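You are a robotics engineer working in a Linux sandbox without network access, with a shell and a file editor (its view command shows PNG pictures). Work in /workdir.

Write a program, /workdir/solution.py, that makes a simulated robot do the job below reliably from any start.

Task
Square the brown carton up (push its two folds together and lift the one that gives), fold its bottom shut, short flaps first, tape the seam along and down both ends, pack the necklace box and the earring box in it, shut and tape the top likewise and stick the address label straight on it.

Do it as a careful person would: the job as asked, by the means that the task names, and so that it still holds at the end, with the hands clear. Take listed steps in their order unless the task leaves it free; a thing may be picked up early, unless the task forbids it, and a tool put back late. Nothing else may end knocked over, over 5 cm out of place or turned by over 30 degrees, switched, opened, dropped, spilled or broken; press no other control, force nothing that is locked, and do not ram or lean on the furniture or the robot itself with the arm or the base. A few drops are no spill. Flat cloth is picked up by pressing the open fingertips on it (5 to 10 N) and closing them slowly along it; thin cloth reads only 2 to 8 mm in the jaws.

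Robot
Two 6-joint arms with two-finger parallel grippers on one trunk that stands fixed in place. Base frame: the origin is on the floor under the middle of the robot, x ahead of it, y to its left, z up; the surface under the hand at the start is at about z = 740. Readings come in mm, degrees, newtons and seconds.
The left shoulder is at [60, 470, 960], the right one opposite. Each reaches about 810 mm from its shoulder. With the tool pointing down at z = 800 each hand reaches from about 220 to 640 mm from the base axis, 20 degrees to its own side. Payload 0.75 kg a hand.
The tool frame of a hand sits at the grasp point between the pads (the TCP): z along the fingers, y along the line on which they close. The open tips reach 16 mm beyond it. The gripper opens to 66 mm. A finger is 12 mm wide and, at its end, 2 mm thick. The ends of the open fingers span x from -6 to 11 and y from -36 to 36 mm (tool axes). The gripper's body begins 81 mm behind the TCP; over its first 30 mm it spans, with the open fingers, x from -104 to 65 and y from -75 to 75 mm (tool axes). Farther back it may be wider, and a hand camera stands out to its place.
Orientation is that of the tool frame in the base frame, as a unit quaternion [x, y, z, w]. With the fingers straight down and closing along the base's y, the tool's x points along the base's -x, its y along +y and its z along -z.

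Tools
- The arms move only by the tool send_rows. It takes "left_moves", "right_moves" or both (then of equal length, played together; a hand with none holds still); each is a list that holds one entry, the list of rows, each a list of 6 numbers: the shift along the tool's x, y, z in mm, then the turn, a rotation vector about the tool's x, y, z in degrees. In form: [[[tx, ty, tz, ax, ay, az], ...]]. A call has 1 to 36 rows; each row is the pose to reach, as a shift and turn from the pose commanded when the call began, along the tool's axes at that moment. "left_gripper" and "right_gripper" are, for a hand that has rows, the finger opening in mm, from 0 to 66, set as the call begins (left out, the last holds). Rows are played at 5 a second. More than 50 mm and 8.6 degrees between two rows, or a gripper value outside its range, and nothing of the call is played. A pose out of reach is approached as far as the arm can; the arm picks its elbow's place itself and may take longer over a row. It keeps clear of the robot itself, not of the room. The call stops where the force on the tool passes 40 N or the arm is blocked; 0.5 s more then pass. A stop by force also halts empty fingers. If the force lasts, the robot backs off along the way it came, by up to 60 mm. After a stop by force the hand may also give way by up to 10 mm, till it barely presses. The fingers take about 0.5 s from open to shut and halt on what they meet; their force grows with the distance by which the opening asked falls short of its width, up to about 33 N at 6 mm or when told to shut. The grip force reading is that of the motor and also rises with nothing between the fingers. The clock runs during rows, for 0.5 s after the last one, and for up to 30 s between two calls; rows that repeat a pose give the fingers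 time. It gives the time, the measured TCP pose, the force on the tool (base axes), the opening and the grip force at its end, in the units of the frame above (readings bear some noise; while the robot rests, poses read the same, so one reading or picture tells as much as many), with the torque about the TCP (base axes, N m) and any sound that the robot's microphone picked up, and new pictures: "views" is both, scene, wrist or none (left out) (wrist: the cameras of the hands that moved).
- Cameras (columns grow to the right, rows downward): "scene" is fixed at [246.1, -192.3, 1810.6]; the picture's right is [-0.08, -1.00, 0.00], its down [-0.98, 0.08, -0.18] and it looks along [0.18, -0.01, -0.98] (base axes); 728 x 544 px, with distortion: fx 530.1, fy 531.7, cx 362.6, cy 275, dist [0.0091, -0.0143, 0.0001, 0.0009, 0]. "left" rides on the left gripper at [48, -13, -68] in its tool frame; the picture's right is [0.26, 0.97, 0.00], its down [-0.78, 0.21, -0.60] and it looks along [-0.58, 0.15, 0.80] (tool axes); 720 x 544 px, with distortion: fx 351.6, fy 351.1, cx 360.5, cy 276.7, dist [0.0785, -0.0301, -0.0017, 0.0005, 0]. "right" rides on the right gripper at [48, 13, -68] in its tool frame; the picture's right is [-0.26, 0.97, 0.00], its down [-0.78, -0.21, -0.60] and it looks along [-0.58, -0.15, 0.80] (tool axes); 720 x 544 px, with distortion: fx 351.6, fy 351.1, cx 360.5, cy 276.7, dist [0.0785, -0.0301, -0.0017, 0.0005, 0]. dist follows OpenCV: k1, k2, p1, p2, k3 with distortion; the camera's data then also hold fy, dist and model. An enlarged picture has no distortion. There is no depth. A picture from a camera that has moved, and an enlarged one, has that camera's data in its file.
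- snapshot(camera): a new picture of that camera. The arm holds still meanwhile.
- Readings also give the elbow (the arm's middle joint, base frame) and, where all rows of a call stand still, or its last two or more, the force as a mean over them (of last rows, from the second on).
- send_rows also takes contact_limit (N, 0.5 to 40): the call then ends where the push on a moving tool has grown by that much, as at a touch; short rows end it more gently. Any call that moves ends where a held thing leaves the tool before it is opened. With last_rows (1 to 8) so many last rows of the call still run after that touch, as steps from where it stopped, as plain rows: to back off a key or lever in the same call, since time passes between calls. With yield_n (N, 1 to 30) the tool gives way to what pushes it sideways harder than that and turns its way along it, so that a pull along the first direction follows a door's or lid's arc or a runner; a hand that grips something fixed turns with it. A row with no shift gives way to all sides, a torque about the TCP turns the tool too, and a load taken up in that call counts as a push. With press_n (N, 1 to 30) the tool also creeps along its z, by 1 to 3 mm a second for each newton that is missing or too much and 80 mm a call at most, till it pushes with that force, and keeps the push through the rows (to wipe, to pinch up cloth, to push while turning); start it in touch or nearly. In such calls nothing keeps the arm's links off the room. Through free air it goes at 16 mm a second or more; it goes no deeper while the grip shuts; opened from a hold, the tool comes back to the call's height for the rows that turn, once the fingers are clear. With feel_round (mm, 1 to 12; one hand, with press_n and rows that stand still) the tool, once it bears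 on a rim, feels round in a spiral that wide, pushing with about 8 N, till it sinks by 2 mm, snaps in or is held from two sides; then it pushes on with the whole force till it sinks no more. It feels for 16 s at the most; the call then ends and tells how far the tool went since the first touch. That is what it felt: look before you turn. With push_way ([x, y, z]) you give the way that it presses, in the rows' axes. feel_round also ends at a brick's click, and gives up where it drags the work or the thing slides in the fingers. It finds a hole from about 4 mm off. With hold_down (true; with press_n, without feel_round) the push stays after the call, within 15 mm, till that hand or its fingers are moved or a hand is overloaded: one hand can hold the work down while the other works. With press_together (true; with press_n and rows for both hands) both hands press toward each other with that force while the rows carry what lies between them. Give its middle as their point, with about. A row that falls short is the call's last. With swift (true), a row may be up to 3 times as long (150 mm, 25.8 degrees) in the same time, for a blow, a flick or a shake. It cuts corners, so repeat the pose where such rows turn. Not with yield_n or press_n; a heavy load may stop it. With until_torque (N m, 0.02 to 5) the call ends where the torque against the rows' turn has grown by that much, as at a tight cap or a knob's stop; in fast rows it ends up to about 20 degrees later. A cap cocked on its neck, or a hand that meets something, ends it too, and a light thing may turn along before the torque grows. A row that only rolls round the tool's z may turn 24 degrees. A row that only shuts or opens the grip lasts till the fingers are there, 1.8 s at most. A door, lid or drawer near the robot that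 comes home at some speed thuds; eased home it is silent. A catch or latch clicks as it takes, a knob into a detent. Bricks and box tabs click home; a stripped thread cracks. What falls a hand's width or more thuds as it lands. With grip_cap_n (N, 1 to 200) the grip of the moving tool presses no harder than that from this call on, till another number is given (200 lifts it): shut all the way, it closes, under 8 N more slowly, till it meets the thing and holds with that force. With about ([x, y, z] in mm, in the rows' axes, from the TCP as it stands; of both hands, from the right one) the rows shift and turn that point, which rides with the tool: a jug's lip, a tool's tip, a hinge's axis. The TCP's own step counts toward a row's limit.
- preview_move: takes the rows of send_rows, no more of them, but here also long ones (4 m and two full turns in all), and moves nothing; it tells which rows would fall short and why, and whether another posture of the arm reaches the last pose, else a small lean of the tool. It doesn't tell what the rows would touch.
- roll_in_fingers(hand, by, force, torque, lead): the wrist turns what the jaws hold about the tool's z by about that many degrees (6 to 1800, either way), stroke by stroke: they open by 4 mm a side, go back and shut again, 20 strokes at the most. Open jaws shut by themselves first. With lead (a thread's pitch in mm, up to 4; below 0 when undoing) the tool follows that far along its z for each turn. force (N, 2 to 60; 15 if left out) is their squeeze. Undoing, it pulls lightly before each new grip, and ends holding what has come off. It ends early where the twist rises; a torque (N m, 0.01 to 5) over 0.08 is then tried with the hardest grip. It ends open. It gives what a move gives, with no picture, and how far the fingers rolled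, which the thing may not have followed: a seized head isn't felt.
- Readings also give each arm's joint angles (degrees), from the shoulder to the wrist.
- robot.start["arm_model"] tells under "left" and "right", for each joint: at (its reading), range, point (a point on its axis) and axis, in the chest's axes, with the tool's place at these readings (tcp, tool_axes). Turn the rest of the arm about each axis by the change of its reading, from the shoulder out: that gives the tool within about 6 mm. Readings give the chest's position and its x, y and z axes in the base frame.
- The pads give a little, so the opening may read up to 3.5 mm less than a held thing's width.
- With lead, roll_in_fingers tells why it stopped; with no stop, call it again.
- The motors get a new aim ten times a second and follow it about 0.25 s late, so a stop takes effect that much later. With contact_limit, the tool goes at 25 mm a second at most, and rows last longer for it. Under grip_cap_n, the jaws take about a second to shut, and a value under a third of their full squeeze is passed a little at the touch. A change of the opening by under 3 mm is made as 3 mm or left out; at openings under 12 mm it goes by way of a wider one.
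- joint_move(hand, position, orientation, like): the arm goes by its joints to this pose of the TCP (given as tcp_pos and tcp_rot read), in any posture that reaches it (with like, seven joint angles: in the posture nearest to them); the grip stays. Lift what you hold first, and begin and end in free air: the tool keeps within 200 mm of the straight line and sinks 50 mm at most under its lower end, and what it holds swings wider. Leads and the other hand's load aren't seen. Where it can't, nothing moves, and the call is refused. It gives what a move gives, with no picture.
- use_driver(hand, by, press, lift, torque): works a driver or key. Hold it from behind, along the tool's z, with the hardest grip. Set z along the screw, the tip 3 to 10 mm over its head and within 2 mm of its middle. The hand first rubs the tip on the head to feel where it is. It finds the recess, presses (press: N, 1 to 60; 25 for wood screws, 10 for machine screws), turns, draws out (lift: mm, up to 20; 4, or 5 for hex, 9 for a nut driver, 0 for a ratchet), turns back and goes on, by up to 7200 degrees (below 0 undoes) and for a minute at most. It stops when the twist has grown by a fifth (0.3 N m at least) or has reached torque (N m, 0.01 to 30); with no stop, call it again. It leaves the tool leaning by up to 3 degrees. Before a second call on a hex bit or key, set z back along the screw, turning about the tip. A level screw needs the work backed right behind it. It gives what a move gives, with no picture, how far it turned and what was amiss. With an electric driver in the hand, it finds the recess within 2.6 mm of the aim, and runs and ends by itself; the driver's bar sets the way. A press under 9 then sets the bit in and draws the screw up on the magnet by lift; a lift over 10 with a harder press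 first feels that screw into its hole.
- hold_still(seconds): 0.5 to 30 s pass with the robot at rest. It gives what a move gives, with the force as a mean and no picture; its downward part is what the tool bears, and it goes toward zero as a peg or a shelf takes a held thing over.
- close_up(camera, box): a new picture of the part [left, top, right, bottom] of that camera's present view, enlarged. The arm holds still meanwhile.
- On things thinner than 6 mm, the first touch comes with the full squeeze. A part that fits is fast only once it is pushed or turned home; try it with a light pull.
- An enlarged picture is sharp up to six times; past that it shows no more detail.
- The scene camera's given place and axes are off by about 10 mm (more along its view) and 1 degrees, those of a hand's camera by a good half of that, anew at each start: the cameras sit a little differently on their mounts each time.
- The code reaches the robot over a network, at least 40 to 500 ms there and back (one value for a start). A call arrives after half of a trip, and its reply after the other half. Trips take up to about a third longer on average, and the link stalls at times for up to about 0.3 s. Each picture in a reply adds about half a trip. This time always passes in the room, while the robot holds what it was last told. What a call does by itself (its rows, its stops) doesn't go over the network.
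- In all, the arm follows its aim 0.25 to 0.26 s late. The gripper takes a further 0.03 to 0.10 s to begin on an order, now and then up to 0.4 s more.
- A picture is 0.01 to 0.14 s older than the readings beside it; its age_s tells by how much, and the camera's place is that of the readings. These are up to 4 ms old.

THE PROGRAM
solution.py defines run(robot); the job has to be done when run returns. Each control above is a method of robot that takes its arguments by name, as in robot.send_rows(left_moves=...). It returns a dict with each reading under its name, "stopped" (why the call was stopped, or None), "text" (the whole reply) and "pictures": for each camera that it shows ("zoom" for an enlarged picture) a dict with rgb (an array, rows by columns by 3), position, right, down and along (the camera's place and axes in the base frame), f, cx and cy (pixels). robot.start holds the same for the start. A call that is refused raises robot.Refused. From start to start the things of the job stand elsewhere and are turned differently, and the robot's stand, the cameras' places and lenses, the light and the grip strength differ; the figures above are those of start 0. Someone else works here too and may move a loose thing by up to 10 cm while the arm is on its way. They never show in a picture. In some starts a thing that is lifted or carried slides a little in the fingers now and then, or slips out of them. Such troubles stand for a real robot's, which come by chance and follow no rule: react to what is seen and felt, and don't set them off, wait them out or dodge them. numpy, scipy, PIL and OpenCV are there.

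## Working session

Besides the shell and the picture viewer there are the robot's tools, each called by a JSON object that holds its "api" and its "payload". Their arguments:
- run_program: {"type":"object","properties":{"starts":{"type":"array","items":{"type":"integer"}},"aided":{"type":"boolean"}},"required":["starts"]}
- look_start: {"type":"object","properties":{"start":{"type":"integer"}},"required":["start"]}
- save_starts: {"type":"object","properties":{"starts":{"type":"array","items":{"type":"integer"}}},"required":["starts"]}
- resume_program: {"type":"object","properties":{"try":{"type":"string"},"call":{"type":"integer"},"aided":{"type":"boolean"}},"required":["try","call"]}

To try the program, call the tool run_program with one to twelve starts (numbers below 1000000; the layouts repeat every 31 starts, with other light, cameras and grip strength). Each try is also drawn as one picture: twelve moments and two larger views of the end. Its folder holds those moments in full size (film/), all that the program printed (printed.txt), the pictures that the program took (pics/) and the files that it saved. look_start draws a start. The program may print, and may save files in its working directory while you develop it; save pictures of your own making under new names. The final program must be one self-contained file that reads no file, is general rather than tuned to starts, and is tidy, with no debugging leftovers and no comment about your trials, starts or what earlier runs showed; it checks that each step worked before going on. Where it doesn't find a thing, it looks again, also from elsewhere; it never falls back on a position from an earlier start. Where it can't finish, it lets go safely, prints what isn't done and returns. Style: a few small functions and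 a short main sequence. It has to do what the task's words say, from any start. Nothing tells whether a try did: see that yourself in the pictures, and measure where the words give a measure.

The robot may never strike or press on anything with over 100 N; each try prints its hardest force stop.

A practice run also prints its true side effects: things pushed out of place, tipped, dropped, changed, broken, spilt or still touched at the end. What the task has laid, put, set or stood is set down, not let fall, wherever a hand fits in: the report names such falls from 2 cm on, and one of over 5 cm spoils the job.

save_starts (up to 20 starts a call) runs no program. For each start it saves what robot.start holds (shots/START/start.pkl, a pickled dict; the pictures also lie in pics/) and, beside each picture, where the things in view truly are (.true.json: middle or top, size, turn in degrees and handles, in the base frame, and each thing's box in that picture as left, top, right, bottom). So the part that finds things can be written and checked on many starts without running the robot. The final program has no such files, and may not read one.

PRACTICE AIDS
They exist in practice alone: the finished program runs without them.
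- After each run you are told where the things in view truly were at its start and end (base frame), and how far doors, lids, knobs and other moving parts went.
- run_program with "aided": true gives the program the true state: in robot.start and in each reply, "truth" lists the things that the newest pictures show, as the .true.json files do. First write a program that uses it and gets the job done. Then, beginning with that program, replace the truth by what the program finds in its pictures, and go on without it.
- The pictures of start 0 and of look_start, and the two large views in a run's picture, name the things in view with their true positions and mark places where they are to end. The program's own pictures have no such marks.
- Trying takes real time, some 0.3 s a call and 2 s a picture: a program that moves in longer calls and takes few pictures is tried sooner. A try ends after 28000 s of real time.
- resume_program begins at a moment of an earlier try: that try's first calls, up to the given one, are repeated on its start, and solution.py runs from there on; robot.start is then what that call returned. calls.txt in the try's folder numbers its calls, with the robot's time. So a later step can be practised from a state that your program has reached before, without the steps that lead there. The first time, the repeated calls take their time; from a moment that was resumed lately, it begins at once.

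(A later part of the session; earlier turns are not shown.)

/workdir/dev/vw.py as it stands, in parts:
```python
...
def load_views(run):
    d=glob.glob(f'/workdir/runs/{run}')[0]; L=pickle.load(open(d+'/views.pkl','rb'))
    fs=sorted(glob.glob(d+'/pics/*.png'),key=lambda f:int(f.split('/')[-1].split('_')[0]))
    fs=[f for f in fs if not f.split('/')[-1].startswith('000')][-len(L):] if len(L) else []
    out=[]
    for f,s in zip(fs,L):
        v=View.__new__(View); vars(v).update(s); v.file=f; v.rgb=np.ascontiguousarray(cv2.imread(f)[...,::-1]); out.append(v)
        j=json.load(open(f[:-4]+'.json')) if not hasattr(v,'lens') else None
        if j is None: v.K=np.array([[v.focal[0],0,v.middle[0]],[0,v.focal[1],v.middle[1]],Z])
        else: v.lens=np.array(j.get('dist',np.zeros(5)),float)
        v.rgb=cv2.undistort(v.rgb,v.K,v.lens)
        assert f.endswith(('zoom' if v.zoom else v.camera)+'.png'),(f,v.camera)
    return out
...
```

{"api": "run_program", "payload": {"starts": [62,63,64,65,66,67,68,69,70,71,72,73]}}

```text
start 62: the program ran to its end; ended at 1825 s after 907 calls; force stops 0; side effects: none; picture: runs/106_start62/film.png
truly, at the start (base frame, mm): brown carton middle [374.0, -156.0, 742.0], turned -81.0 degrees; necklace box middle [393.0, 24.0, 755.0], turned 120.0 degrees; brown carton inside top [330.0, -163.0, 818.0], turned -81.0 degrees; earring box middle [369.0, 174.0, 757.0], turned 145.0 degrees; address label middle [564.0, 72.0, 815.0], turned -60.0 degrees; brown carton left wall middle [369.0, -126.0, 748.0], turned to 2.0 degrees (shut 90.0, open 0.0); brown carton left bottom flap middle [285.0, -140.0, 748.0], turned to 0.0 degrees (shut 90.0, open 0.0); brown carton left top flap middle [453.0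, -113.0, 748.0], turned to 0.0 degrees (shut 90.0, open 0.0); brown carton front bottom flap middle [286.0, -170.0, 742.0], turned to 0.0 degrees (shut 90.0, open 0.0); brown carton back wall middle [398.0, -304.0, 751.0], turned to 178.0 degrees (shut 90.0, open 0.0); brown carton front top flap middle [461.0, -142.0, 742.0], turned to 0.0 degrees (shut 90.0, open 0.0); brown carton back bottom flap middle [310.0, -318.0, 751.0], turned to 0.0 degrees (shut 90.0, open 0.0); brown carton back top flap middle [485.0, -290.0, 751.0], turned to 0.0 degrees (shut 90.0, open 0.0); red tape gun middle [436.0, -491.0, 769.0], turned -8.0 degrees; label feeder middle [597.0, 92.0, 777.0], turned -60.0 degrees
truly, at the end (base frame, mm): brown carton middle [392.0, -20.0, 792.0], turned -52.0 degrees; address label middle [363.0, -44.0, 845.0], turned -141.0 degrees
truly, parts that move: brown carton left wall turns from 90 (shut) to 0 (open) degrees: 2 at the start, 2 to 135 on the way, 88 at the end; brown carton left bottom flap turns from 90 (shut) to 0 (open) degrees: 0 at the start, 0 to 159.6 on the way, 89.7 at the end; brown carton left top flap turns from 90 (shut) to 0 (open) degrees: 0 at the start, 0 to 161.6 on the way, 94.6 at the end; brown carton front bottom flap turns from 90 (shut) to 0 (open) degrees: 0 at the start, -2.2 to 90.6 on the way, 90 at the end; brown carton back wall turns from 90 (shut) to 0 (open) degrees: 178 at the start, 45 to 178 on the way, 92 at the end; brown carton front top flap turns from 90 (shut) to 0 (open) degrees: 0 at the start, -38.1 to 90.5 on the way, 90.4 at the end; brown carton back bottom flap turns from 90 (shut) to 0 (open) degrees: 0 at the start, -4 to 90.6 on the way, 90 at the end; brown carton back top flap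 turns from 90 (shut) to 0 (open) degrees: 0 at the start, -40.4 to 90.4 on the way, 90.3 at the end
Trying again: stopped in row 6 (right hand): the held thing left the tool.
The carton is packed, taped and labelled.

start 63: the program ran to its end; ended at 1874 s after 948 calls; force stops 0; side effects: none; picture: runs/106_start63/film.png
truly, at the start (base frame, mm): brown carton middle [491.0, -74.0, 742.0], turned -79.0 degrees; necklace box middle [311.0, 116.0, 755.0], turned -21.0 degrees; brown carton inside top [447.0, -83.0, 818.0], turned -79.0 degrees; earring box middle [447.0, 111.0, 757.0], turned 6.0 degrees; address label middle [578.0, 132.0, 815.0], turned -65.0 degrees; brown carton left bottom flap middle [402.0, -61.0, 748.0], turned to 0.0 degrees (shut 90.0, open 0.0); brown carton front bottom flap middle [404.0, -91.0, 742.0], turned to 0.0 degrees (shut 90.0, open 0.0); brown carton back bottom flap middle [433.0, -238.0, 751.0], turned to 0.0 degrees (shut 90.0, open 0.0); brown carton left wall middle [485.0, -44.0, 748.0], turned to 2.0 degrees (shut 90.0, open 0.0); brown carton back wall middle [520.0, -221.0, 751.0], turned to 178.0 degrees (shut 90.0, open 0.0); brown carton left top flap middle [568.0, -28.0, 748.0], turned to 0.0 degrees (shut 90.0, open 0.0); brown carton front top flap middle [578.0, -57.0, 742.0], turned to 0.0 degrees (shut 90.0, open 0.0); brown carton back top flap middle [607.0, -204.0, 751.0], turned to 0.0 degrees (shut 90.0, open 0.0); label feeder middle [612.0, 148.0, 777.0], turned -65.0 degrees; red tape gun middle [435.0, -432.0, 769.0], turned 17.0 degrees; duster middle [386.0, 452.0, 760.0], its own corners [[372.0, 471.0, 741.0], [335.0, 380.0, 746.0], [440.0, 390.0, 741.0],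 [442.0, 562.0, 741.0]], 18% lying open
truly, at the end (base frame, mm): brown carton middle [441.0, 10.0, 792.0], turned -54.0 degrees; address label middle [405.0, -17.0, 845.0], turned -144.0 degrees
truly, parts that move: brown carton left bottom flap turns from 90 (shut) to 0 (open) degrees: 0 at the start, 0 to 161.4 on the way, 89.7 at the end; brown carton front bottom flap turns from 90 (shut) to 0 (open) degrees: 0 at the start, -2.1 to 90.5 on the way, 90 at the end; brown carton back bottom flap turns from 90 (shut) to 0 (open) degrees: 0 at the start, -3.8 to 90.5 on the way, 90 at the end; brown carton left wall turns from 90 (shut) to 0 (open) degrees: 2 at the start, 2 to 135 on the way, 87.9 at the end; brown carton back wall turns from 90 (shut) to 0 (open) degrees: 178 at the start, 45 to 178 on the way, 92.1 at the end; brown carton left top flap turns from 90 (shut) to 0 (open) degrees: 0 at the start, 0 to 157.6 on the way, 95.6 at the end; brown carton front top flap turns from 90 (shut) to 0 (open) degrees: 0 at the start, -35 to 90.5 on the way, 90.5 at the end; brown carton back top flap turns from 90 (shut) to 0 (open) degrees: 0 at the start, -39.5 to 90.4 on the way, 90.2 at the end
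Trying again: stopped in row 6 (right hand): the held thing left the tool.
Trying again: the necklace box has moved.
The carton is packed, taped and labelled.

start 64: the program ran to its end; ended at 1585 s after 781 calls; force stops 0; side effects: none; picture: runs/106_start64/film.png
truly, at the start (base frame, mm): brown carton middle [421.0, -101.0, 742.0], turned -69.0 degrees; necklace box middle [459.0, 116.0, 755.0], turned -53.0 degrees; brown carton inside top [380.0, -118.0, 818.0], turned -69.0 degrees; earring box middle [323.0, 170.0, 757.0], turned 135.0 degrees; address label middle [605.0, 146.0, 815.0], turned -63.0 degrees; brown carton left bottom flap middle [331.0, -104.0, 748.0], turned to 0.0 degrees (shut 90.0, open 0.0); brown carton front bottom flap middle [339.0, -134.0, 742.0], turned to 0.0 degrees (shut 90.0, open 0.0); brown carton left wall middle [410.0, -73.0, 748.0], turned to 2.0 degrees (shut 90.0, open 0.0); brown carton back bottom flap middle [394.0, -273.0, 751.0], turned to 0.0 degrees (shut 90.0, open 0.0); brown carton back wall middle [476.0, -241.0, 751.0], turned to 178.0 degrees (shut 90.0, open 0.0); brown carton left top flap middle [489.0, -42.0, 748.0], turned to 0.0 degrees (shut 90.0, open 0.0); brown carton front top flap middle [504.0, -69.0, 742.0], turned to 0.0 degrees (shut 90.0, open 0.0); brown carton back top flap middle [559.0, -208.0, 751.0], turned to 0.0 degrees (shut 90.0, open 0.0); duster middle [386.0, 452.0, 760.0], its own corners [[372.0, 471.0, 741.0], [335.0, 380.0, 746.0], [440.0, 390.0, 741.0], [442.0, 562.0, 741.0]], 18% lying open; label feeder middle [639.0, 163.0, 777.0], turned -63.0 degrees
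truly, at the end (base frame, mm): brown carton middle [457.0, 4.0, 792.0], turned -50.0 degrees; address label middle [421.0, -23.0, 845.0], turned -140.0 degrees
truly, parts that move: brown carton left bottom flap turns from 90 (shut) to 0 (open) degrees: 0 at the start, 0 to 163 on the way, 89.7 at the end; brown carton front bottom flap turns from 90 (shut) to 0 (open) degrees: 0 at the start, -2.2 to 90.6 on the way, 90 at the end; brown carton left wall turns from 90 (shut) to 0 (open) degrees: 2 at the start, 2 to 135 on the way, 87.7 at the end; brown carton back bottom flap turns from 90 (shut) to 0 (open) degrees: 0 at the start, -3.8 to 90.6 on the way, 90 at the end; brown carton back wall turns from 90 (shut) to 0 (open) degrees: 178 at the start, 45 to 178 on the way, 92.3 at the end; brown carton left top flap turns from 90 (shut) to 0 (open) degrees: 0 at the start, 0 to 144 on the way, 90 at the end; brown carton front top flap turns from 90 (shut) to 0 (open) degrees: 0 at the start, -38.3 to 90.3 on the way, 90.3 at the end; brown carton back top flap turns from 90 (shut) to 0 (open) degrees: 0 at the start, -39.8 to 90.3 on the way, 90.2 at the end
The carton is packed, taped and labelled.

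start 65: the program ran to its end; ended at 1846 s after 965 calls; force stops 0; side effects: none; picture: runs/106_start65/film.png
truly, at the start (base frame, mm): brown carton middle [462.0, -119.0, 742.0], turned -68.0 degrees; necklace box middle [415.0, 78.0, 755.0], turned -114.0 degrees; brown carton inside top [421.0, -136.0, 818.0], turned -68.0 degrees; earring box middle [337.0, 200.0, 757.0], turned -150.0 degrees; address label middle [602.0, 91.0, 815.0], turned -80.0 degrees; brown carton left bottom flap middle [372.0, -123.0, 748.0], turned to 0.0 degrees (shut 90.0, open 0.0); brown carton front bottom flap middle [380.0, -152.0, 742.0], turned to 0.0 degrees (shut 90.0, open 0.0); brown carton left wall middle [451.0, -91.0, 748.0], turned to 2.0 degrees (shut 90.0, open 0.0); brown carton back bottom flap middle [435.0, -291.0, 751.0], turned to 0.0 degrees (shut 90.0, open 0.0); brown carton left top flap middle [530.0, -60.0, 748.0], turned to 0.0 degrees (shut 90.0, open 0.0); brown carton front top flap middle [545.0, -86.0, 742.0], turned to 0.0 degrees (shut 90.0, open 0.0); brown carton back wall middle [518.0, -259.0, 751.0], turned to 178.0 degrees (shut 90.0, open 0.0); duster middle [386.0, 402.0, 760.0], its own corners [[372.0, 421.0, 741.0], [335.0, 330.0, 746.0], [440.0, 340.0, 741.0], [442.0, 512.0, 741.0]], 18% lying open
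truly, at the end (base frame, mm): brown carton middle [435.0, 10.0, 792.0], turned -51.0 degrees; address label middle [403.0, -13.0, 845.0], turned -141.0 degrees
truly, parts that move: brown carton left bottom flap turns from 90 (shut) to 0 (open) degrees: 0 at the start, 0 to 160.7 on the way, 89.7 at the end; brown carton front bottom flap turns from 90 (shut) to 0 (open) degrees: 0 at the start, -2.6 to 90.6 on the way, 90 at the end; brown carton left wall turns from 90 (shut) to 0 (open) degrees: 2 at the start, 2 to 135 on the way, 88.5 at the end; brown carton back bottom flap turns from 90 (shut) to 0 (open) degrees: 0 at the start, -4.1 to 90.7 on the way, 90 at the end; brown carton left top flap turns from 90 (shut) to 0 (open) degrees: 0 at the start, 0 to 159.3 on the way, 96.9 at the end; brown carton front top flap turns from 90 (shut) to 0 (open) degrees: 0 at the start, -38.8 to 90.6 on the way, 90.5 at the end; brown carton back wall turns from 90 (shut) to 0 (open) degrees: 178 at the start, 45 to 178 on the way, 91.5 at the end; brown carton back top flap turns from 90 (shut) to 0 (open) degrees: 0 at the start, -40.2 to 90.5 on the way, 90.3 at the end
Trying again: the necklace box has moved.
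Trying again: the left hand has no room to work.
Trying again: the earring box is not between the fingers.
The carton is packed, taped and labelled.

start 66: the program ran to its end; ended at 1644 s after 842 calls; force stops 0; side effects: none; picture: runs/106_start66/film.png
truly, at the start (base frame, mm): brown carton middle [374.0, -121.0, 742.0], turned -64.0 degrees; necklace box middle [346.0, 95.0, 755.0], turned -117.0 degrees; brown carton inside top [335.0, -141.0, 818.0], turned -64.0 degrees; earring box middle [353.0, 212.0, 757.0], turned 83.0 degrees; address label middle [524.0, 168.0, 815.0], turned -75.0 degrees; brown carton left bottom flap middle [285.0, -132.0, 748.0], turned to 0.0 degrees (shut 90.0, open 0.0); brown carton left wall middle [361.0, -94.0, 748.0], turned to 2.0 degrees (shut 90.0, open 0.0); brown carton front bottom flap middle [295.0, -161.0, 742.0], turned to 0.0 degrees (shut 90.0, open 0.0); label feeder middle [561.0, 179.0, 777.0], turned -75.0 degrees; brown carton left top flap middle [437.0, -56.0, 748.0], turned to 0.0 degrees (shut 90.0, open 0.0); brown carton front top flap middle [454.0, -82.0, 742.0], turned to 0.0 degrees (shut 90.0, open 0.0); brown carton back bottom flap middle [362.0, -295.0, 751.0], turned to 0.0 degrees (shut 90.0, open 0.0); brown carton back wall middle [441.0, -255.0, 751.0], turned to 178.0 degrees (shut 90.0, open 0.0); brown carton back top flap middle [521.0, -216.0, 751.0], turned to 0.0 degrees (shut 90.0, open 0.0); duster middle [386.0, 452.0, 760.0], its own corners [[372.0, 471.0, 741.0], [335.0, 380.0, 746.0], [440.0, 390.0, 741.0], [442.0, 562.0, 741.0]], 18% lying open
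truly, at the end (base frame, mm): brown carton middle [470.0, -2.0, 792.0], turned -51.0 degrees; address label middle [441.0, -27.0, 845.0], turned -142.0 degrees
truly, parts that move: brown carton left bottom flap turns from 90 (shut) to 0 (open) degrees: 0 at the start, 0 to 160.9 on the way, 89.7 at the end; brown carton left wall turns from 90 (shut) to 0 (open) degrees: 2 at the start, 2 to 135 on the way, 87.5 at the end; brown carton front bottom flap turns from 90 (shut) to 0 (open) degrees: 0 at the start, -2.4 to 90.5 on the way, 90 at the end; brown carton left top flap turns from 90 (shut) to 0 (open) degrees: 0 at the start, 0 to 158.7 on the way, 96.3 at the end; brown carton front top flap turns from 90 (shut) to 0 (open) degrees: 0 at the start, -33.5 to 90.5 on the way, 90.4 at the end; brown carton back bottom flap turns from 90 (shut) to 0 (open) degrees: 0 at the start, -3.9 to 90.5 on the way, 90 at the end; brown carton back wall turns from 90 (shut) to 0 (open) degrees: 178 at the start, 45 to 178 on the way, 92.5 at the end; brown carton back top flap turns from 90 (shut) to 0 (open) degrees: 0 at the start, -38.4 to 90.4 on the way, 90.3 at the end
Trying again: the necklace box has moved.
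The carton is packed, taped and labelled.

start 67: the program ran to its end; ended at 1612 s after 816 calls; force stops 0; side effects: none; picture: runs/106_start67/film.png
truly, at the start (base frame, mm): brown carton middle [398.0, -178.0, 742.0], turned -6.0 degrees; necklace box middle [366.0, 75.0, 755.0], turned -66.0 degrees; brown carton inside top [394.0, -222.0, 818.0], turned -6.0 degrees; earring box middle [459.0, 254.0, 757.0], turned 141.0 degrees; address label middle [482.0, 122.0, 815.0], turned -94.0 degrees; label feeder middle [520.0, 119.0, 777.0], turned -94.0 degrees; brown carton left wall middle [368.0, -175.0, 748.0], turned to 2.0 degrees (shut 90.0, open 0.0); brown carton left top flap middle [377.0, -90.0, 748.0], turned to 0.0 degrees (shut 90.0, open 0.0); brown carton left bottom flap middle [360.0, -259.0, 748.0], turned to 0.0 degrees (shut 90.0, open 0.0); brown carton front top flap middle [408.0, -89.0, 742.0], turned to 0.0 degrees (shut 90.0, open 0.0); brown carton front bottom flap middle [389.0, -266.0, 742.0], turned to 0.0 degrees (shut 90.0, open 0.0); brown carton back wall middle [548.0, -193.0, 751.0], turned to 178.0 degrees (shut 90.0, open 0.0); brown carton back top flap middle [557.0, -105.0, 751.0], turned to 0.0 degrees (shut 90.0, open 0.0); brown carton back bottom flap middle [538.0, -282.0, 751.0], turned to 0.0 degrees (shut 90.0, open 0.0); duster middle [385.0, 452.0, 760.0], its own corners [[372.0, 471.0, 741.0], [334.0, 380.0, 746.0], [440.0, 391.0, 741.0], [441.0, 562.0, 741.0]], 18% lying open
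truly, at the end (base frame, mm): brown carton middle [443.0, -15.0, 792.0], turned -54.0 degrees; address label middle [413.0, -38.0, 845.0], turned -142.0 degrees
truly, parts that move: brown carton left wall turns from 90 (shut) to 0 (open) degrees: 2 at the start, 2 to 135 on the way, 87.7 at the end; brown carton left top flap turns from 90 (shut) to 0 (open) degrees: 0 at the start, 0 to 144 on the way, 90 at the end; brown carton left bottom flap turns from 90 (shut) to 0 (open) degrees: 0 at the start, 0 to 160.7 on the way, 89.7 at the end; brown carton front top flap turns from 90 (shut) to 0 (open) degrees: 0 at the start, -38 to 90.3 on the way, 90.3 at the end; brown carton front bottom flap turns from 90 (shut) to 0 (open) degrees: 0 at the start, -2.3 to 90.5 on the way, 90 at the end; brown carton back wall turns from 90 (shut) to 0 (open) degrees: 178 at the start, 45 to 178 on the way, 92.3 at the end; brown carton back top flap turns from 90 (shut) to 0 (open) degrees: 0 at the start, -38.2 to 90.3 on the way, 90.2 at the end; brown carton back bottom flap turns from 90 (shut) to 0 (open) degrees: 0 at the start, -3.8 to 90.5 on the way, 90 at the end
The carton is packed, taped and labelled.

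start 68: the program ran to its end; ended at 1716 s after 802 calls; force stops 0; side effects: none; picture: runs/106_start68/film.png
truly, at the start (base frame, mm): brown carton middle [396.0, -50.0, 742.0], turned -96.0 degrees; necklace box middle [390.0, 144.0, 755.0], turned -115.0 degrees; brown carton inside top [352.0, -45.0, 818.0], turned -96.0 degrees; earring box middle [321.0, 291.0, 757.0], turned 157.0 degrees; address label middle [574.0, 155.0, 815.0], turned -82.0 degrees; brown carton left bottom flap middle [315.0, -11.0, 748.0], turned to 0.0 degrees (shut 90.0, open 0.0); brown carton left wall middle [399.0, -20.0, 748.0], turned to 2.0 degrees (shut 90.0, open 0.0); brown carton front bottom flap middle [308.0, -41.0, 742.0], turned to 0.0 degrees (shut 90.0, open 0.0); brown carton back bottom flap middle [292.0, -190.0, 751.0], turned to 0.0 degrees (shut 90.0, open 0.0); brown carton back wall middle [381.0, -199.0, 751.0], turned to 178.0 degrees (shut 90.0, open 0.0); brown carton left top flap middle [484.0, -28.0, 748.0], turned to 0.0 degrees (shut 90.0, open 0.0); brown carton front top flap middle [484.0, -59.0, 742.0], turned to 0.0 degrees (shut 90.0, open 0.0); brown carton back top flap middle [469.0, -208.0, 751.0], turned to 0.0 degrees (shut 90.0, open 0.0); label feeder middle [612.0, 161.0, 777.0], turned -82.0 degrees; duster middle [386.0, 452.0, 760.0], its own corners [[372.0, 471.0, 741.0], [335.0, 380.0, 746.0], [440.0, 390.0, 741.0], [442.0, 562.0, 741.0]], 18% lying open; carton leaflet middle [740.0, -142.0, 873.0], turned -95.0 degrees
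truly, at the end (base frame, mm): brown carton middle [467.0, 18.0, 792.0], turned -50.0 degrees; address label middle [437.0, -8.0, 845.0], turned -141.0 degrees
truly, parts that move: brown carton left bottom flap turns from 90 (shut) to 0 (open) degrees: 0 at the start, 0 to 158.3 on the way, 89.7 at the end; brown carton left wall turns from 90 (shut) to 0 (open) degrees: 2 at the start, 2 to 135 on the way, 88.2 at the end; brown carton front bottom flap turns from 90 (shut) to 0 (open) degrees: 0 at the start, -2.4 to 90.5 on the way, 90 at the end; brown carton back bottom flap turns from 90 (shut) to 0 (open) degrees: 0 at the start, -4.5 to 90.5 on the way, 90 at the end; brown carton back wall turns from 90 (shut) to 0 (open) degrees: 178 at the start, 45 to 178 on the way, 91.8 at the end; brown carton left top flap turns from 90 (shut) to 0 (open) degrees: 0 at the start, 0 to 161.6 on the way, 98.3 at the end; brown carton front top flap turns from 90 (shut) to 0 (open) degrees: 0 at the start, -37.7 to 90.6 on the way, 90.5 at the end; brown carton back top flap turns from 90 (shut) to 0 (open) degrees: 0 at the start, -40.3 to 90.4 on the way, 90.3 at the end
The carton is packed, taped and labelled.

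start 69: the program ran to its end; ended at 2081 s after 951 calls; force stops 0; side effects: none; picture: runs/106_start69/film.png
truly, at the start (base frame, mm): brown carton middle [415.0, -60.0, 742.0], turned -89.0 degrees; necklace box middle [366.0, 119.0, 755.0], turned -120.0 degrees; brown carton inside top [371.0, -61.0, 818.0], turned -89.0 degrees; earring box middle [341.0, 282.0, 757.0], turned -69.0 degrees; address label middle [501.0, 226.0, 815.0], turned -122.0 degrees; brown carton front bottom flap middle [327.0, -62.0, 742.0], turned to 0.0 degrees (shut 90.0, open 0.0); brown carton left bottom flap middle [330.0, -32.0, 748.0], turned to 0.0 degrees (shut 90.0, open 0.0); brown carton back bottom flap middle [330.0, -212.0, 751.0], turned to 0.0 degrees (shut 90.0, open 0.0); brown carton left wall middle [415.0, -30.0, 748.0], turned to 2.0 degrees (shut 90.0, open 0.0); brown carton back wall middle [419.0, -210.0, 751.0], turned to 178.0 degrees (shut 90.0, open 0.0); brown carton right bottom flap middle [335.0, -242.0, 744.0], turned to -0.0 degrees (shut 90.0, open 0.0); brown carton right wall middle [420.0, -240.0, 744.0], turned to 2.0 degrees (shut 90.0, open 0.0); brown carton left top flap middle [500.0, -28.0, 748.0], turned to 0.0 degrees (shut 90.0, open 0.0); brown carton front top flap middle [504.0, -58.0, 742.0], turned to 0.0 degrees (shut 90.0, open 0.0); brown carton back top flap middle [508.0, -208.0, 751.0], turned to 0.0 degrees (shut 90.0, open 0.0); label feeder middle [533.0, 206.0, 777.0], turned -122.0 degrees
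truly, at the end (base frame, mm): brown carton middle [459.0, -3.0, 792.0], turned -49.0 degrees; address label middle [428.0, -31.0, 845.0], turned -138.0 degrees
truly, parts that move: brown carton front bottom flap turns from 90 (shut) to 0 (open) degrees: 0 at the start, -2.2 to 90.6 on the way, 90 at the end; brown carton left bottom flap turns from 90 (shut) to 0 (open) degrees: 0 at the start, 0 to 163.2 on the way, 89.7 at the end; brown carton back bottom flap turns from 90 (shut) to 0 (open) degrees: 0 at the start, -4.5 to 90.6 on the way, 90 at the end; brown carton left wall turns from 90 (shut) to 0 (open) degrees: 2 at the start, 2 to 135 on the way, 87.8 at the end; brown carton back wall turns from 90 (shut) to 0 (open) degrees: 178 at the start, 45 to 178 on the way, 92.2 at the end; brown carton right bottom flap turns from 90 (shut) to 0 (open) degrees: -0 at the start, -0 to 165.1 on the way, 89.7 at the end; brown carton right wall turns from 90 (shut) to 0 (open) degrees: 2 at the start, 2 to 135 on the way, 87.8 at the end; brown carton left top flap turns from 90 (shut) to 0 (open) degrees: 0 at the start, 0 to 162.3 on the way, 98.8 at the end
Trying again: the tape does not hold the flaps.
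The carton is packed, taped and labelled.

start 70: the program ran to its end; ended at 1578 s after 824 calls; force stops 0; side effects: none; picture: runs/106_start70/film.png
truly, at the start (base frame, mm): brown carton middle [429.0, -135.0, 742.0], turned -93.0 degrees; necklace box middle [293.0, 44.0, 755.0], turned 175.0 degrees; brown carton inside top [384.0, -133.0, 818.0], turned -93.0 degrees; earring box middle [382.0, 49.0, 757.0], turned -175.0 degrees; address label middle [477.0, 121.0, 815.0], turned -114.0 degrees; label feeder middle [511.0, 106.0, 777.0], turned -114.0 degrees; brown carton back bottom flap middle [331.0, -280.0, 751.0], turned to 0.0 degrees (shut 90.0, open 0.0); brown carton left bottom flap middle [346.0, -100.0, 748.0], turned to 0.0 degrees (shut 90.0, open 0.0); brown carton back wall middle [420.0, -285.0, 751.0], turned to 178.0 degrees (shut 90.0, open 0.0); brown carton front bottom flap middle [340.0, -130.0, 742.0], turned to 0.0 degrees (shut 90.0, open 0.0); brown carton left wall middle [431.0, -105.0, 748.0], turned to 2.0 degrees (shut 90.0, open 0.0); brown carton back top flap middle [509.0, -290.0, 751.0], turned to 0.0 degrees (shut 90.0, open 0.0); brown carton front top flap middle [518.0, -141.0, 742.0], turned to 0.0 degrees (shut 90.0, open 0.0); brown carton left top flap middle [516.0, -110.0, 748.0], turned to 0.0 degrees (shut 90.0, open 0.0); duster middle [386.0, 402.0, 760.0], its own corners [[372.0, 421.0, 741.0], [334.0, 330.0, 746.0], [440.0, 341.0, 741.0], [441.0, 512.0, 741.0]], 18% lying open; red tape gun middle [486.0, -464.0, 769.0], turned 2.0 degrees
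truly, at the end (base frame, mm): brown carton middle [456.0, 16.0, 792.0], turned -51.0 degrees; address label middle [424.0, -8.0, 845.0], turned -142.0 degrees
truly, parts that move: brown carton back bottom flap turns from 90 (shut) to 0 (open) degrees: 0 at the start, -3.4 to 90.6 on the way, 90 at the end; brown carton left bottom flap turns from 90 (shut) to 0 (open) degrees: 0 at the start, 0 to 159.7 on the way, 89.7 at the end; brown carton back wall turns from 90 (shut) to 0 (open) degrees: 178 at the start, 45 to 178 on the way, 91.8 at the end; brown carton front bottom flap turns from 90 (shut) to 0 (open) degrees: 0 at the start, -2.4 to 90.6 on the way, 90 at the end; brown carton left wall turns from 90 (shut) to 0 (open) degrees: 2 at the start, 2 to 135 on the way, 88.2 at the end; brown carton back top flap turns from 90 (shut) to 0 (open) degrees: 0 at the start, -39.6 to 90.3 on the way, 90.3 at the end; brown carton front top flap turns from 90 (shut) to 0 (open) degrees: 0 at the start, -38.1 to 90.3 on the way, 90.3 at the end; brown carton left top flap turns from 90 (shut) to 0 (open) degrees: 0 at the start, 0 to 144.1 on the way, 90 at the end
The carton is packed, taped and labelled.

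start 71: the program ran to its end; ended at 2101 s after 881 calls; force stops 0; side effects: none; picture: runs/106_start71/film.png
truly, at the start (base frame, mm): brown carton middle [569.0, -182.0, 742.0], turned -143.0 degrees; necklace box middle [382.0, 223.0, 755.0], turned 133.0 degrees; brown carton inside top [542.0, -147.0, 818.0], turned -143.0 degrees; earring box middle [421.0, 62.0, 757.0], turned -75.0 degrees; address label middle [602.0, 90.0, 815.0], turned -97.0 degrees; brown carton back bottom flap middle [395.0, -200.0, 751.0], turned to 0.0 degrees (shut 90.0, open 0.0); brown carton right bottom flap middle [374.0, -221.0, 744.0], turned to -0.0 degrees (shut 90.0, open 0.0); brown carton back wall middle [448.0, -272.0, 751.0], turned to 178.0 degrees (shut 90.0, open 0.0); brown carton back top flap middle [501.0, -343.0, 751.0], turned to 0.0 degrees (shut 90.0, open 0.0); brown carton front bottom flap middle [516.0, -111.0, 742.0], turned to 0.0 degrees (shut 90.0, open 0.0); brown carton left bottom flap middle [542.0, -96.0, 748.0], turned to 0.0 degrees (shut 90.0, open 0.0); brown carton left wall middle [593.0, -165.0, 748.0], turned to 2.0 degrees (shut 90.0, open 0.0); brown carton front top flap middle [622.0, -254.0, 742.0], turned to 0.0 degrees (shut 90.0, open 0.0); label feeder middle [640.0, 85.0, 777.0], turned -97.0 degrees; brown carton left top flap middle [643.0, -233.0, 748.0], turned to 0.0 degrees (shut 90.0, open 0.0); duster middle [436.0, 402.0, 760.0], its own corners [[422.0, 421.0, 741.0], [385.0, 330.0, 746.0], [490.0, 340.0, 741.0], [492.0, 512.0, 741.0]], 18% lying open
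truly, at the end (base frame, mm): brown carton middle [451.0, 4.0, 792.0], turned -50.0 degrees; address label middle [419.0, -21.0, 845.0], turned -139.0 degrees
truly, parts that move: brown carton back bottom flap turns from 90 (shut) to 0 (open) degrees: 0 at the start, -3.7 to 90.8 on the way, 90 at the end; brown carton right bottom flap turns from 90 (shut) to 0 (open) degrees: -0 at the start, -0 to 162.4 on the way, 89.7 at the end; brown carton back wall turns from 90 (shut) to 0 (open) degrees: 178 at the start, 45 to 178 on the way, 90.8 at the end; brown carton back top flap turns from 90 (shut) to 0 (open) degrees: 0 at the start, -39.2 to 90.6 on the way, 90.4 at the end; brown carton front bottom flap turns from 90 (shut) to 0 (open) degrees: 0 at the start, -2.2 to 90.6 on the way, 90 at the end; brown carton left bottom flap turns from 90 (shut) to 0 (open) degrees: 0 at the start, 0 to 161.2 on the way, 89.7 at the end; brown carton left wall turns from 90 (shut) to 0 (open) degrees: 2 at the start, 2 to 135 on the way, 89.2 at the end; brown carton front top flap turns from 90 (shut) to 0 (open) degrees: 0 at the start, -38.6 to 90.7 on the way, 90.6 at the end
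Trying again: the earring box has moved.
The carton is packed, taped and labelled.

start 72: the program ran to its end; ended at 1481 s after 766 calls; force stops 0; side effects: none; picture: runs/106_start72/film.png
truly, at the start (base frame, mm): brown carton middle [427.0, -13.0, 742.0], turned -81.0 degrees; necklace box middle [441.0, 190.0, 755.0], turned -86.0 degrees; brown carton inside top [383.0, -20.0, 818.0], turned -81.0 degrees; earring box middle [377.0, 291.0, 757.0], turned 92.0 degrees; address label middle [616.0, 221.0, 815.0], turned -117.0 degrees; brown carton back bottom flap middle [362.0, -175.0, 751.0], turned to 0.0 degrees (shut 90.0, open 0.0); brown carton front bottom flap middle [340.0, -27.0, 742.0], turned to 0.0 degrees (shut 90.0, open 0.0); brown carton left bottom flap middle [339.0, 4.0, 748.0], turned to 0.0 degrees (shut 90.0, open 0.0); brown carton back wall middle [450.0, -161.0, 751.0], turned to 178.0 degrees (shut 90.0, open 0.0); brown carton left wall middle [423.0, 17.0, 748.0], turned to 2.0 degrees (shut 90.0, open 0.0); brown carton back top flap middle [538.0, -148.0, 751.0], turned to 0.0 degrees (shut 90.0, open 0.0); duster middle [435.0, 502.0, 760.0], its own corners [[422.0, 521.0, 741.0], [384.0, 430.0, 746.0], [490.0, 441.0, 741.0], [491.0, 612.0, 741.0]], 18% lying open; brown carton left top flap middle [507.0, 29.0, 748.0], turned to 0.0 degrees (shut 90.0, open 0.0); brown carton front top flap middle [515.0, 0.0, 742.0], turned to 0.0 degrees (shut 90.0, open 0.0); label feeder middle [650.0, 204.0, 777.0], turned -117.0 degrees; wax pot middle [325.0, 655.0, 765.0], turned -90.0 degrees
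truly, at the end (base frame, mm): brown carton middle [459.0, 2.0, 792.0], turned -52.0 degrees; address label middle [425.0, -24.0, 845.0], turned -143.0 degrees
truly, parts that move: brown carton back bottom flap turns from 90 (shut) to 0 (open) degrees: 0 at the start, -3.6 to 90.6 on the way, 90 at the end; brown carton front bottom flap turns from 90 (shut) to 0 (open) degrees: 0 at the start, -2.3 to 90.6 on the way, 90 at the end; brown carton left bottom flap turns from 90 (shut) to 0 (open) degrees: 0 at the start, 0 to 157.7 on the way, 89.7 at the end; brown carton back wall turns from 90 (shut) to 0 (open) degrees: 178 at the start, 45 to 178 on the way, 91.7 at the end; brown carton left wall turns from 90 (shut) to 0 (open) degrees: 2 at the start, 2 to 135 on the way, 88.3 at the end; brown carton back top flap turns from 90 (shut) to 0 (open) degrees: 0 at the start, -37.7 to 90.5 on the way, 90.3 at the end; brown carton left top flap turns from 90 (shut) to 0 (open) degrees: 0 at the start, 0 to 160.9 on the way, 97.8 at the end; brown carton front top flap turns from 90 (shut) to 0 (open) degrees: 0 at the start, -40.4 to 90.6 on the way, 90.5 at the end
The carton is packed, taped and labelled.

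start 73: the program ran to its end; ended at 1746 s after 770 calls; force stops 0; side effects: none; picture: runs/106_start73/film.png
truly, at the start (base frame, mm): brown carton middle [473.0, -54.0, 742.0], turned -85.0 degrees; necklace box middle [465.0, 184.0, 755.0], turned 28.0 degrees; brown carton inside top [429.0, -58.0, 818.0], turned -85.0 degrees; earring box middle [421.0, 330.0, 757.0], turned 130.0 degrees; address label middle [647.0, 123.0, 815.0], turned -95.0 degrees; brown carton front bottom flap middle [385.0, -62.0, 742.0], turned to 0.0 degrees (shut 90.0, open 0.0); brown carton left bottom flap middle [386.0, -32.0, 748.0], turned to 0.0 degrees (shut 90.0, open 0.0); brown carton back bottom flap middle [399.0, -211.0, 751.0], turned to 0.0 degrees (shut 90.0, open 0.0); brown carton left wall middle [470.0, -24.0, 748.0], turned to 2.0 degrees (shut 90.0, open 0.0); brown carton back wall middle [487.0, -203.0, 751.0], turned to 178.0 degrees (shut 90.0, open 0.0); brown carton left top flap middle [555.0, -16.0, 748.0], turned to 0.0 degrees (shut 90.0, open 0.0); brown carton front top flap middle [562.0, -46.0, 742.0], turned to 0.0 degrees (shut 90.0, open 0.0); brown carton back top flap middle [576.0, -195.0, 751.0], turned to 0.0 degrees (shut 90.0, open 0.0); duster middle [486.0, 502.0, 760.0], its own corners [[472.0, 521.0, 741.0], [435.0, 430.0, 746.0], [540.0, 440.0, 741.0], [542.0, 612.0, 741.0]], 18% lying open; red tape gun middle [557.0, -364.0, 769.0], turned 8.0 degrees
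truly, at the end (base frame, mm): brown carton middle [491.0, 25.0, 792.0], turned -53.0 degrees; address label middle [459.0, -2.0, 845.0], turned -142.0 degrees
truly, parts that move: brown carton front bottom flap turns from 90 (shut) to 0 (open) degrees: 0 at the start, -2.3 to 90.5 on the way, 90 at the end; brown carton left bottom flap turns from 90 (shut) to 0 (open) degrees: 0 at the start, 0 to 157.4 on the way, 89.7 at the end; brown carton back bottom flap turns from 90 (shut) to 0 (open) degrees: 0 at the start, -3.9 to 90.6 on the way, 90 at the end; brown carton left wall turns from 90 (shut) to 0 (open) degrees: 2 at the start, 2 to 135 on the way, 87.9 at the end; brown carton back wall turns from 90 (shut) to 0 (open) degrees: 178 at the start, 45 to 178 on the way, 92.1 at the end; brown carton left top flap turns from 90 (shut) to 0 (open) degrees: 0 at the start, -0.1 to 159.4 on the way, 97 at the end; brown carton front top flap turns from 90 (shut) to 0 (open) degrees: 0 at the start, -36.8 to 90.5 on the way, 90.5 at the end; brown carton back top flap turns from 90 (shut) to 0 (open) degrees: 0 at the start, -39.1 to 90.4 on the way, 90.3 at the end
The carton is packed, taped and labelled.
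```

View /workdir/runs/106_start62/film.png

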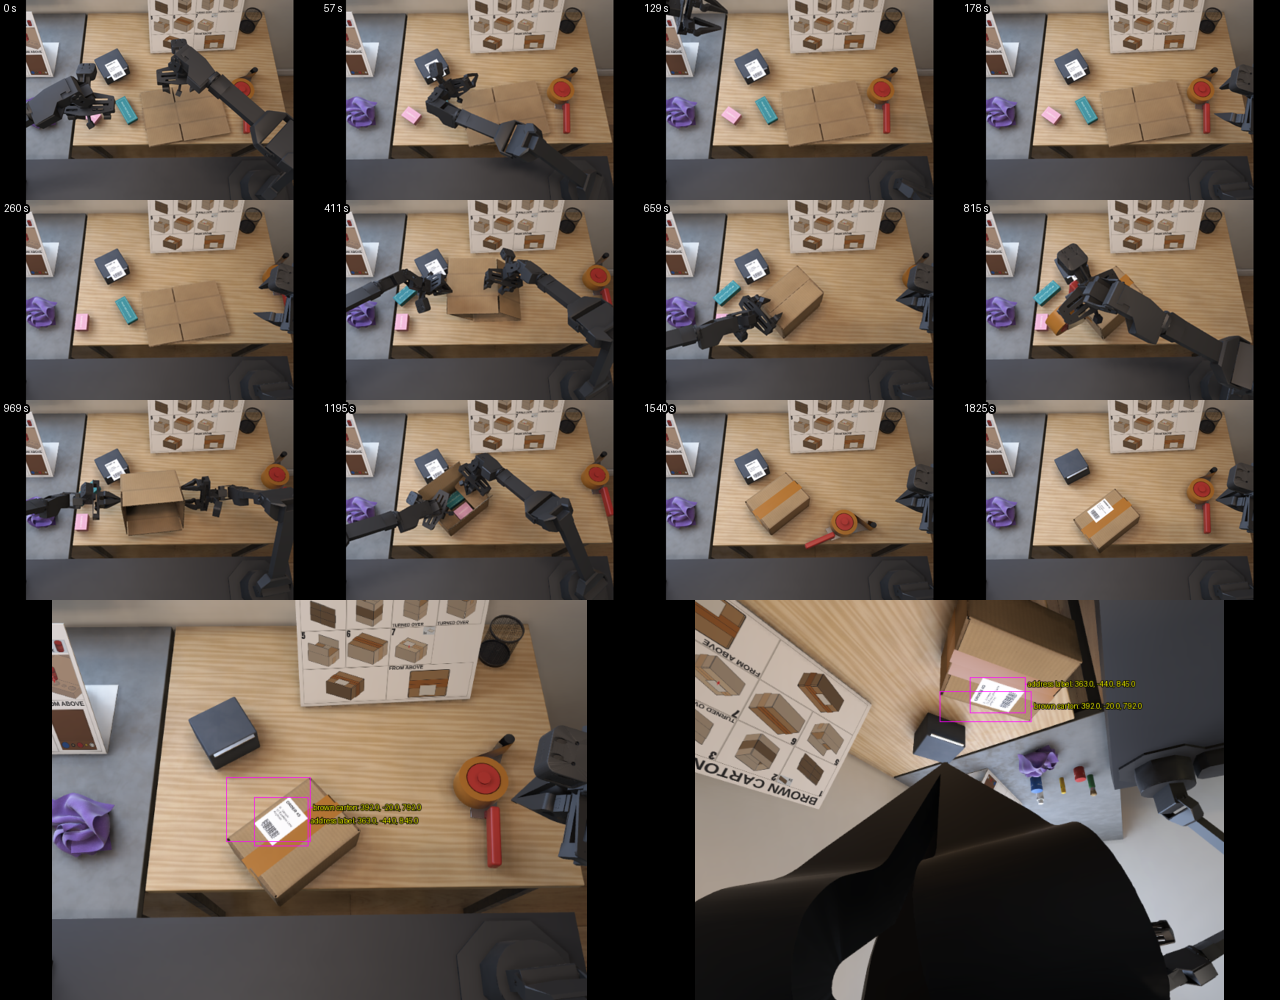

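```bash
cd /workdir; ls runs/106_start62 runs/106_start62/film; ls runs/106_start62/pics | wc -l; tail -20 runs/106_start62/calls.txt; cat runs/106_start62/pics/$(ls runs/106_start62/pics | grep json | tail -1) | head -c 900; df -h /workdir | tail -1
```

```text
runs/106_start62:
calls.txt
film
film.png
pics
printed.txt
solution.py

runs/106_start62/film:
00_0s.png
01_57s.png
02_129s.png
03_178s.png
04_260s.png
05_411s.png
06_659s.png
07_815s.png
08_969s.png
09_1195s.png
10_1540s.png
11_1825s.png
618
888 1783.7 s send_rows
889 1786.0 s send_rows
890 1790.7 s send_rows
891 1792.3 s send_rows
892 1793.7 s send_rows
893 1797.0 s send_rows
894 1800.4 s send_rows
895 1803.7 s send_rows
896 1806.8 s send_rows
897 1810.0 s send_rows
898 1813.1 s send_rows
899 1815.4 s send_rows
900 1820.9 s send_rows
901 1822.5 s hold_still
902 1822.7 s close_up
903 1822.9 s close_up
904 1823.2 s close_up
905 1824.7 s close_up
906 1824.9 s close_up
907 1825.2 s close_up
{"position": [43.0, -108.9, 1756.4], "right": [-0.0158, -0.9999, 0.0], "down": [-0.9297, 0.0147, -0.368], "along": [0.368, -0.0058, -0.9298], "f": 2021.3, "cx": 523.2, "cy": 178.8, "age_s": 0.031}/dev/vda        252G   13G   69G  16% /
```

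```bash
cd /workdir; cat > dev/sheet.py <<'E'
import sys,glob,cv2,json,numpy as np
def pics(d): return sorted(glob.glob(d+'/pics/*.png'),key=lambda f:(int(f.split('/')[-1].split('_')[0]),f))
kind=lambda f:f.split('_')[-1][:-4]
def cell(f,crop=None,size=(200,190),gain=1.25):
    im=cv2.imread(f); h,w=im.shape[:2]
    if crop: im=im[int(h*crop[1]):int(h*crop[3]),int(w*crop[0]):int(w*crop[2])]
    return cv2.convertScaleAbs(cv2.resize(im,size,interpolation=cv2.INTER_AREA),alpha=gain)
def scene_crop(f,c=(410,-60,850),r=190):
    j=json.load(open(f[:-4]+'.json')); im=cv2.imread(f); d=np.array(c)-j['position']; z=d@j['along']
    u,v,s=j['cx']+j['f']*(d@j['right'])/z,j['cy']+j['f']*(d@j['down'])/z,j['f']*r/z
    return cv2.convertScaleAbs(cv2.resize(cv2.getRectSubPix(im,(int(2*s),int(2*s)),(u,v)),(190,190)),alpha=1.2)
def row(d):
    P=pics(d); K=[kind(f) for f in P]
    checks=[i for i in range(len(P)-4) if K[i:i+5]==['scene','left','right','right','left']]
    high=lambda f:json.load(open(f[:-4]+'.json'))['position'][2]>1500
    z=lambda i:json.load(open(P[i+3][:-4]+'.json'))['position'][2]
    bottom=[i for i in checks if z(i)>z(checks[0])-30][-1]; top=checks[-1]
    best=None
    for i in range(bottom,top):
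        if K[i]=='zoom' and high(P[i]):
            hsv=cv2.cvtColor(cv2.imread(P[i]),cv2.COLOR_BGR2HSV); h,w=hsv.shape[:2]; hsv=hsv[h//4:-h//4,w//4:-w//4]
            teal=((abs(hsv[...,0]-90.)<15)&(hsv[...,1]>70)).mean(); pink=((hsv[...,0]>150)&(hsv[...,1]>35)&(hsv[...,2]>70)).mean()
            if best is None or min(teal,pink)>best[0]: best=(min(teal,pink),i)
    last=[f for f,k in zip(P,K) if k=='zoom' and high(f)][-2]
    c=(.2,.05,.8,.7)
    ims=[scene_crop(P[bottom],(400,-90,920)),cell(P[bottom+3],c),cell(P[bottom+4],c),cell(P[best[1]]),scene_crop(P[top],(400,-40,845)),cell(P[top+3],c),cell(P[top+4],c),cell(last)]
    out=np.hstack(ims); cv2.putText(out,d.split('start')[-1],(4,18),0,.7,(0,255,255),2); return out
run=sys.argv[1]; ds=[f'/workdir/runs/{run}_start{s}' for s in sys.argv[3:]]
cv2.imwrite(f'/workdir/pics/{sys.argv[2]}.png',np.vstack([row(d) for d in ds]))
E
python3 dev/sheet.py 106 a 62 63 64 65 66 67; python3 dev/sheet.py 106 b 68 69 70 71 72 73
```

```text
Traceback (most recent call last):
  File "/workdir/dev/sheet.py", line 29, in <module>
    cv2.imwrite(f'/workdir/pics/{sys.argv[2]}.png',np.vstack([row(d) for d in ds]))
                                                              ~~~^^^
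  File "/workdir/dev/sheet.py", line 24, in row
    last=[f for f,k in zip(P,K) if k=='zoom' and high(f)][-2]
         ~~~~~~~~~~~~~~~~~~~~~~~~~~~~~~~~~~~~~~~~~~~~~~~~^^^^
IndexError: list index out of range
```

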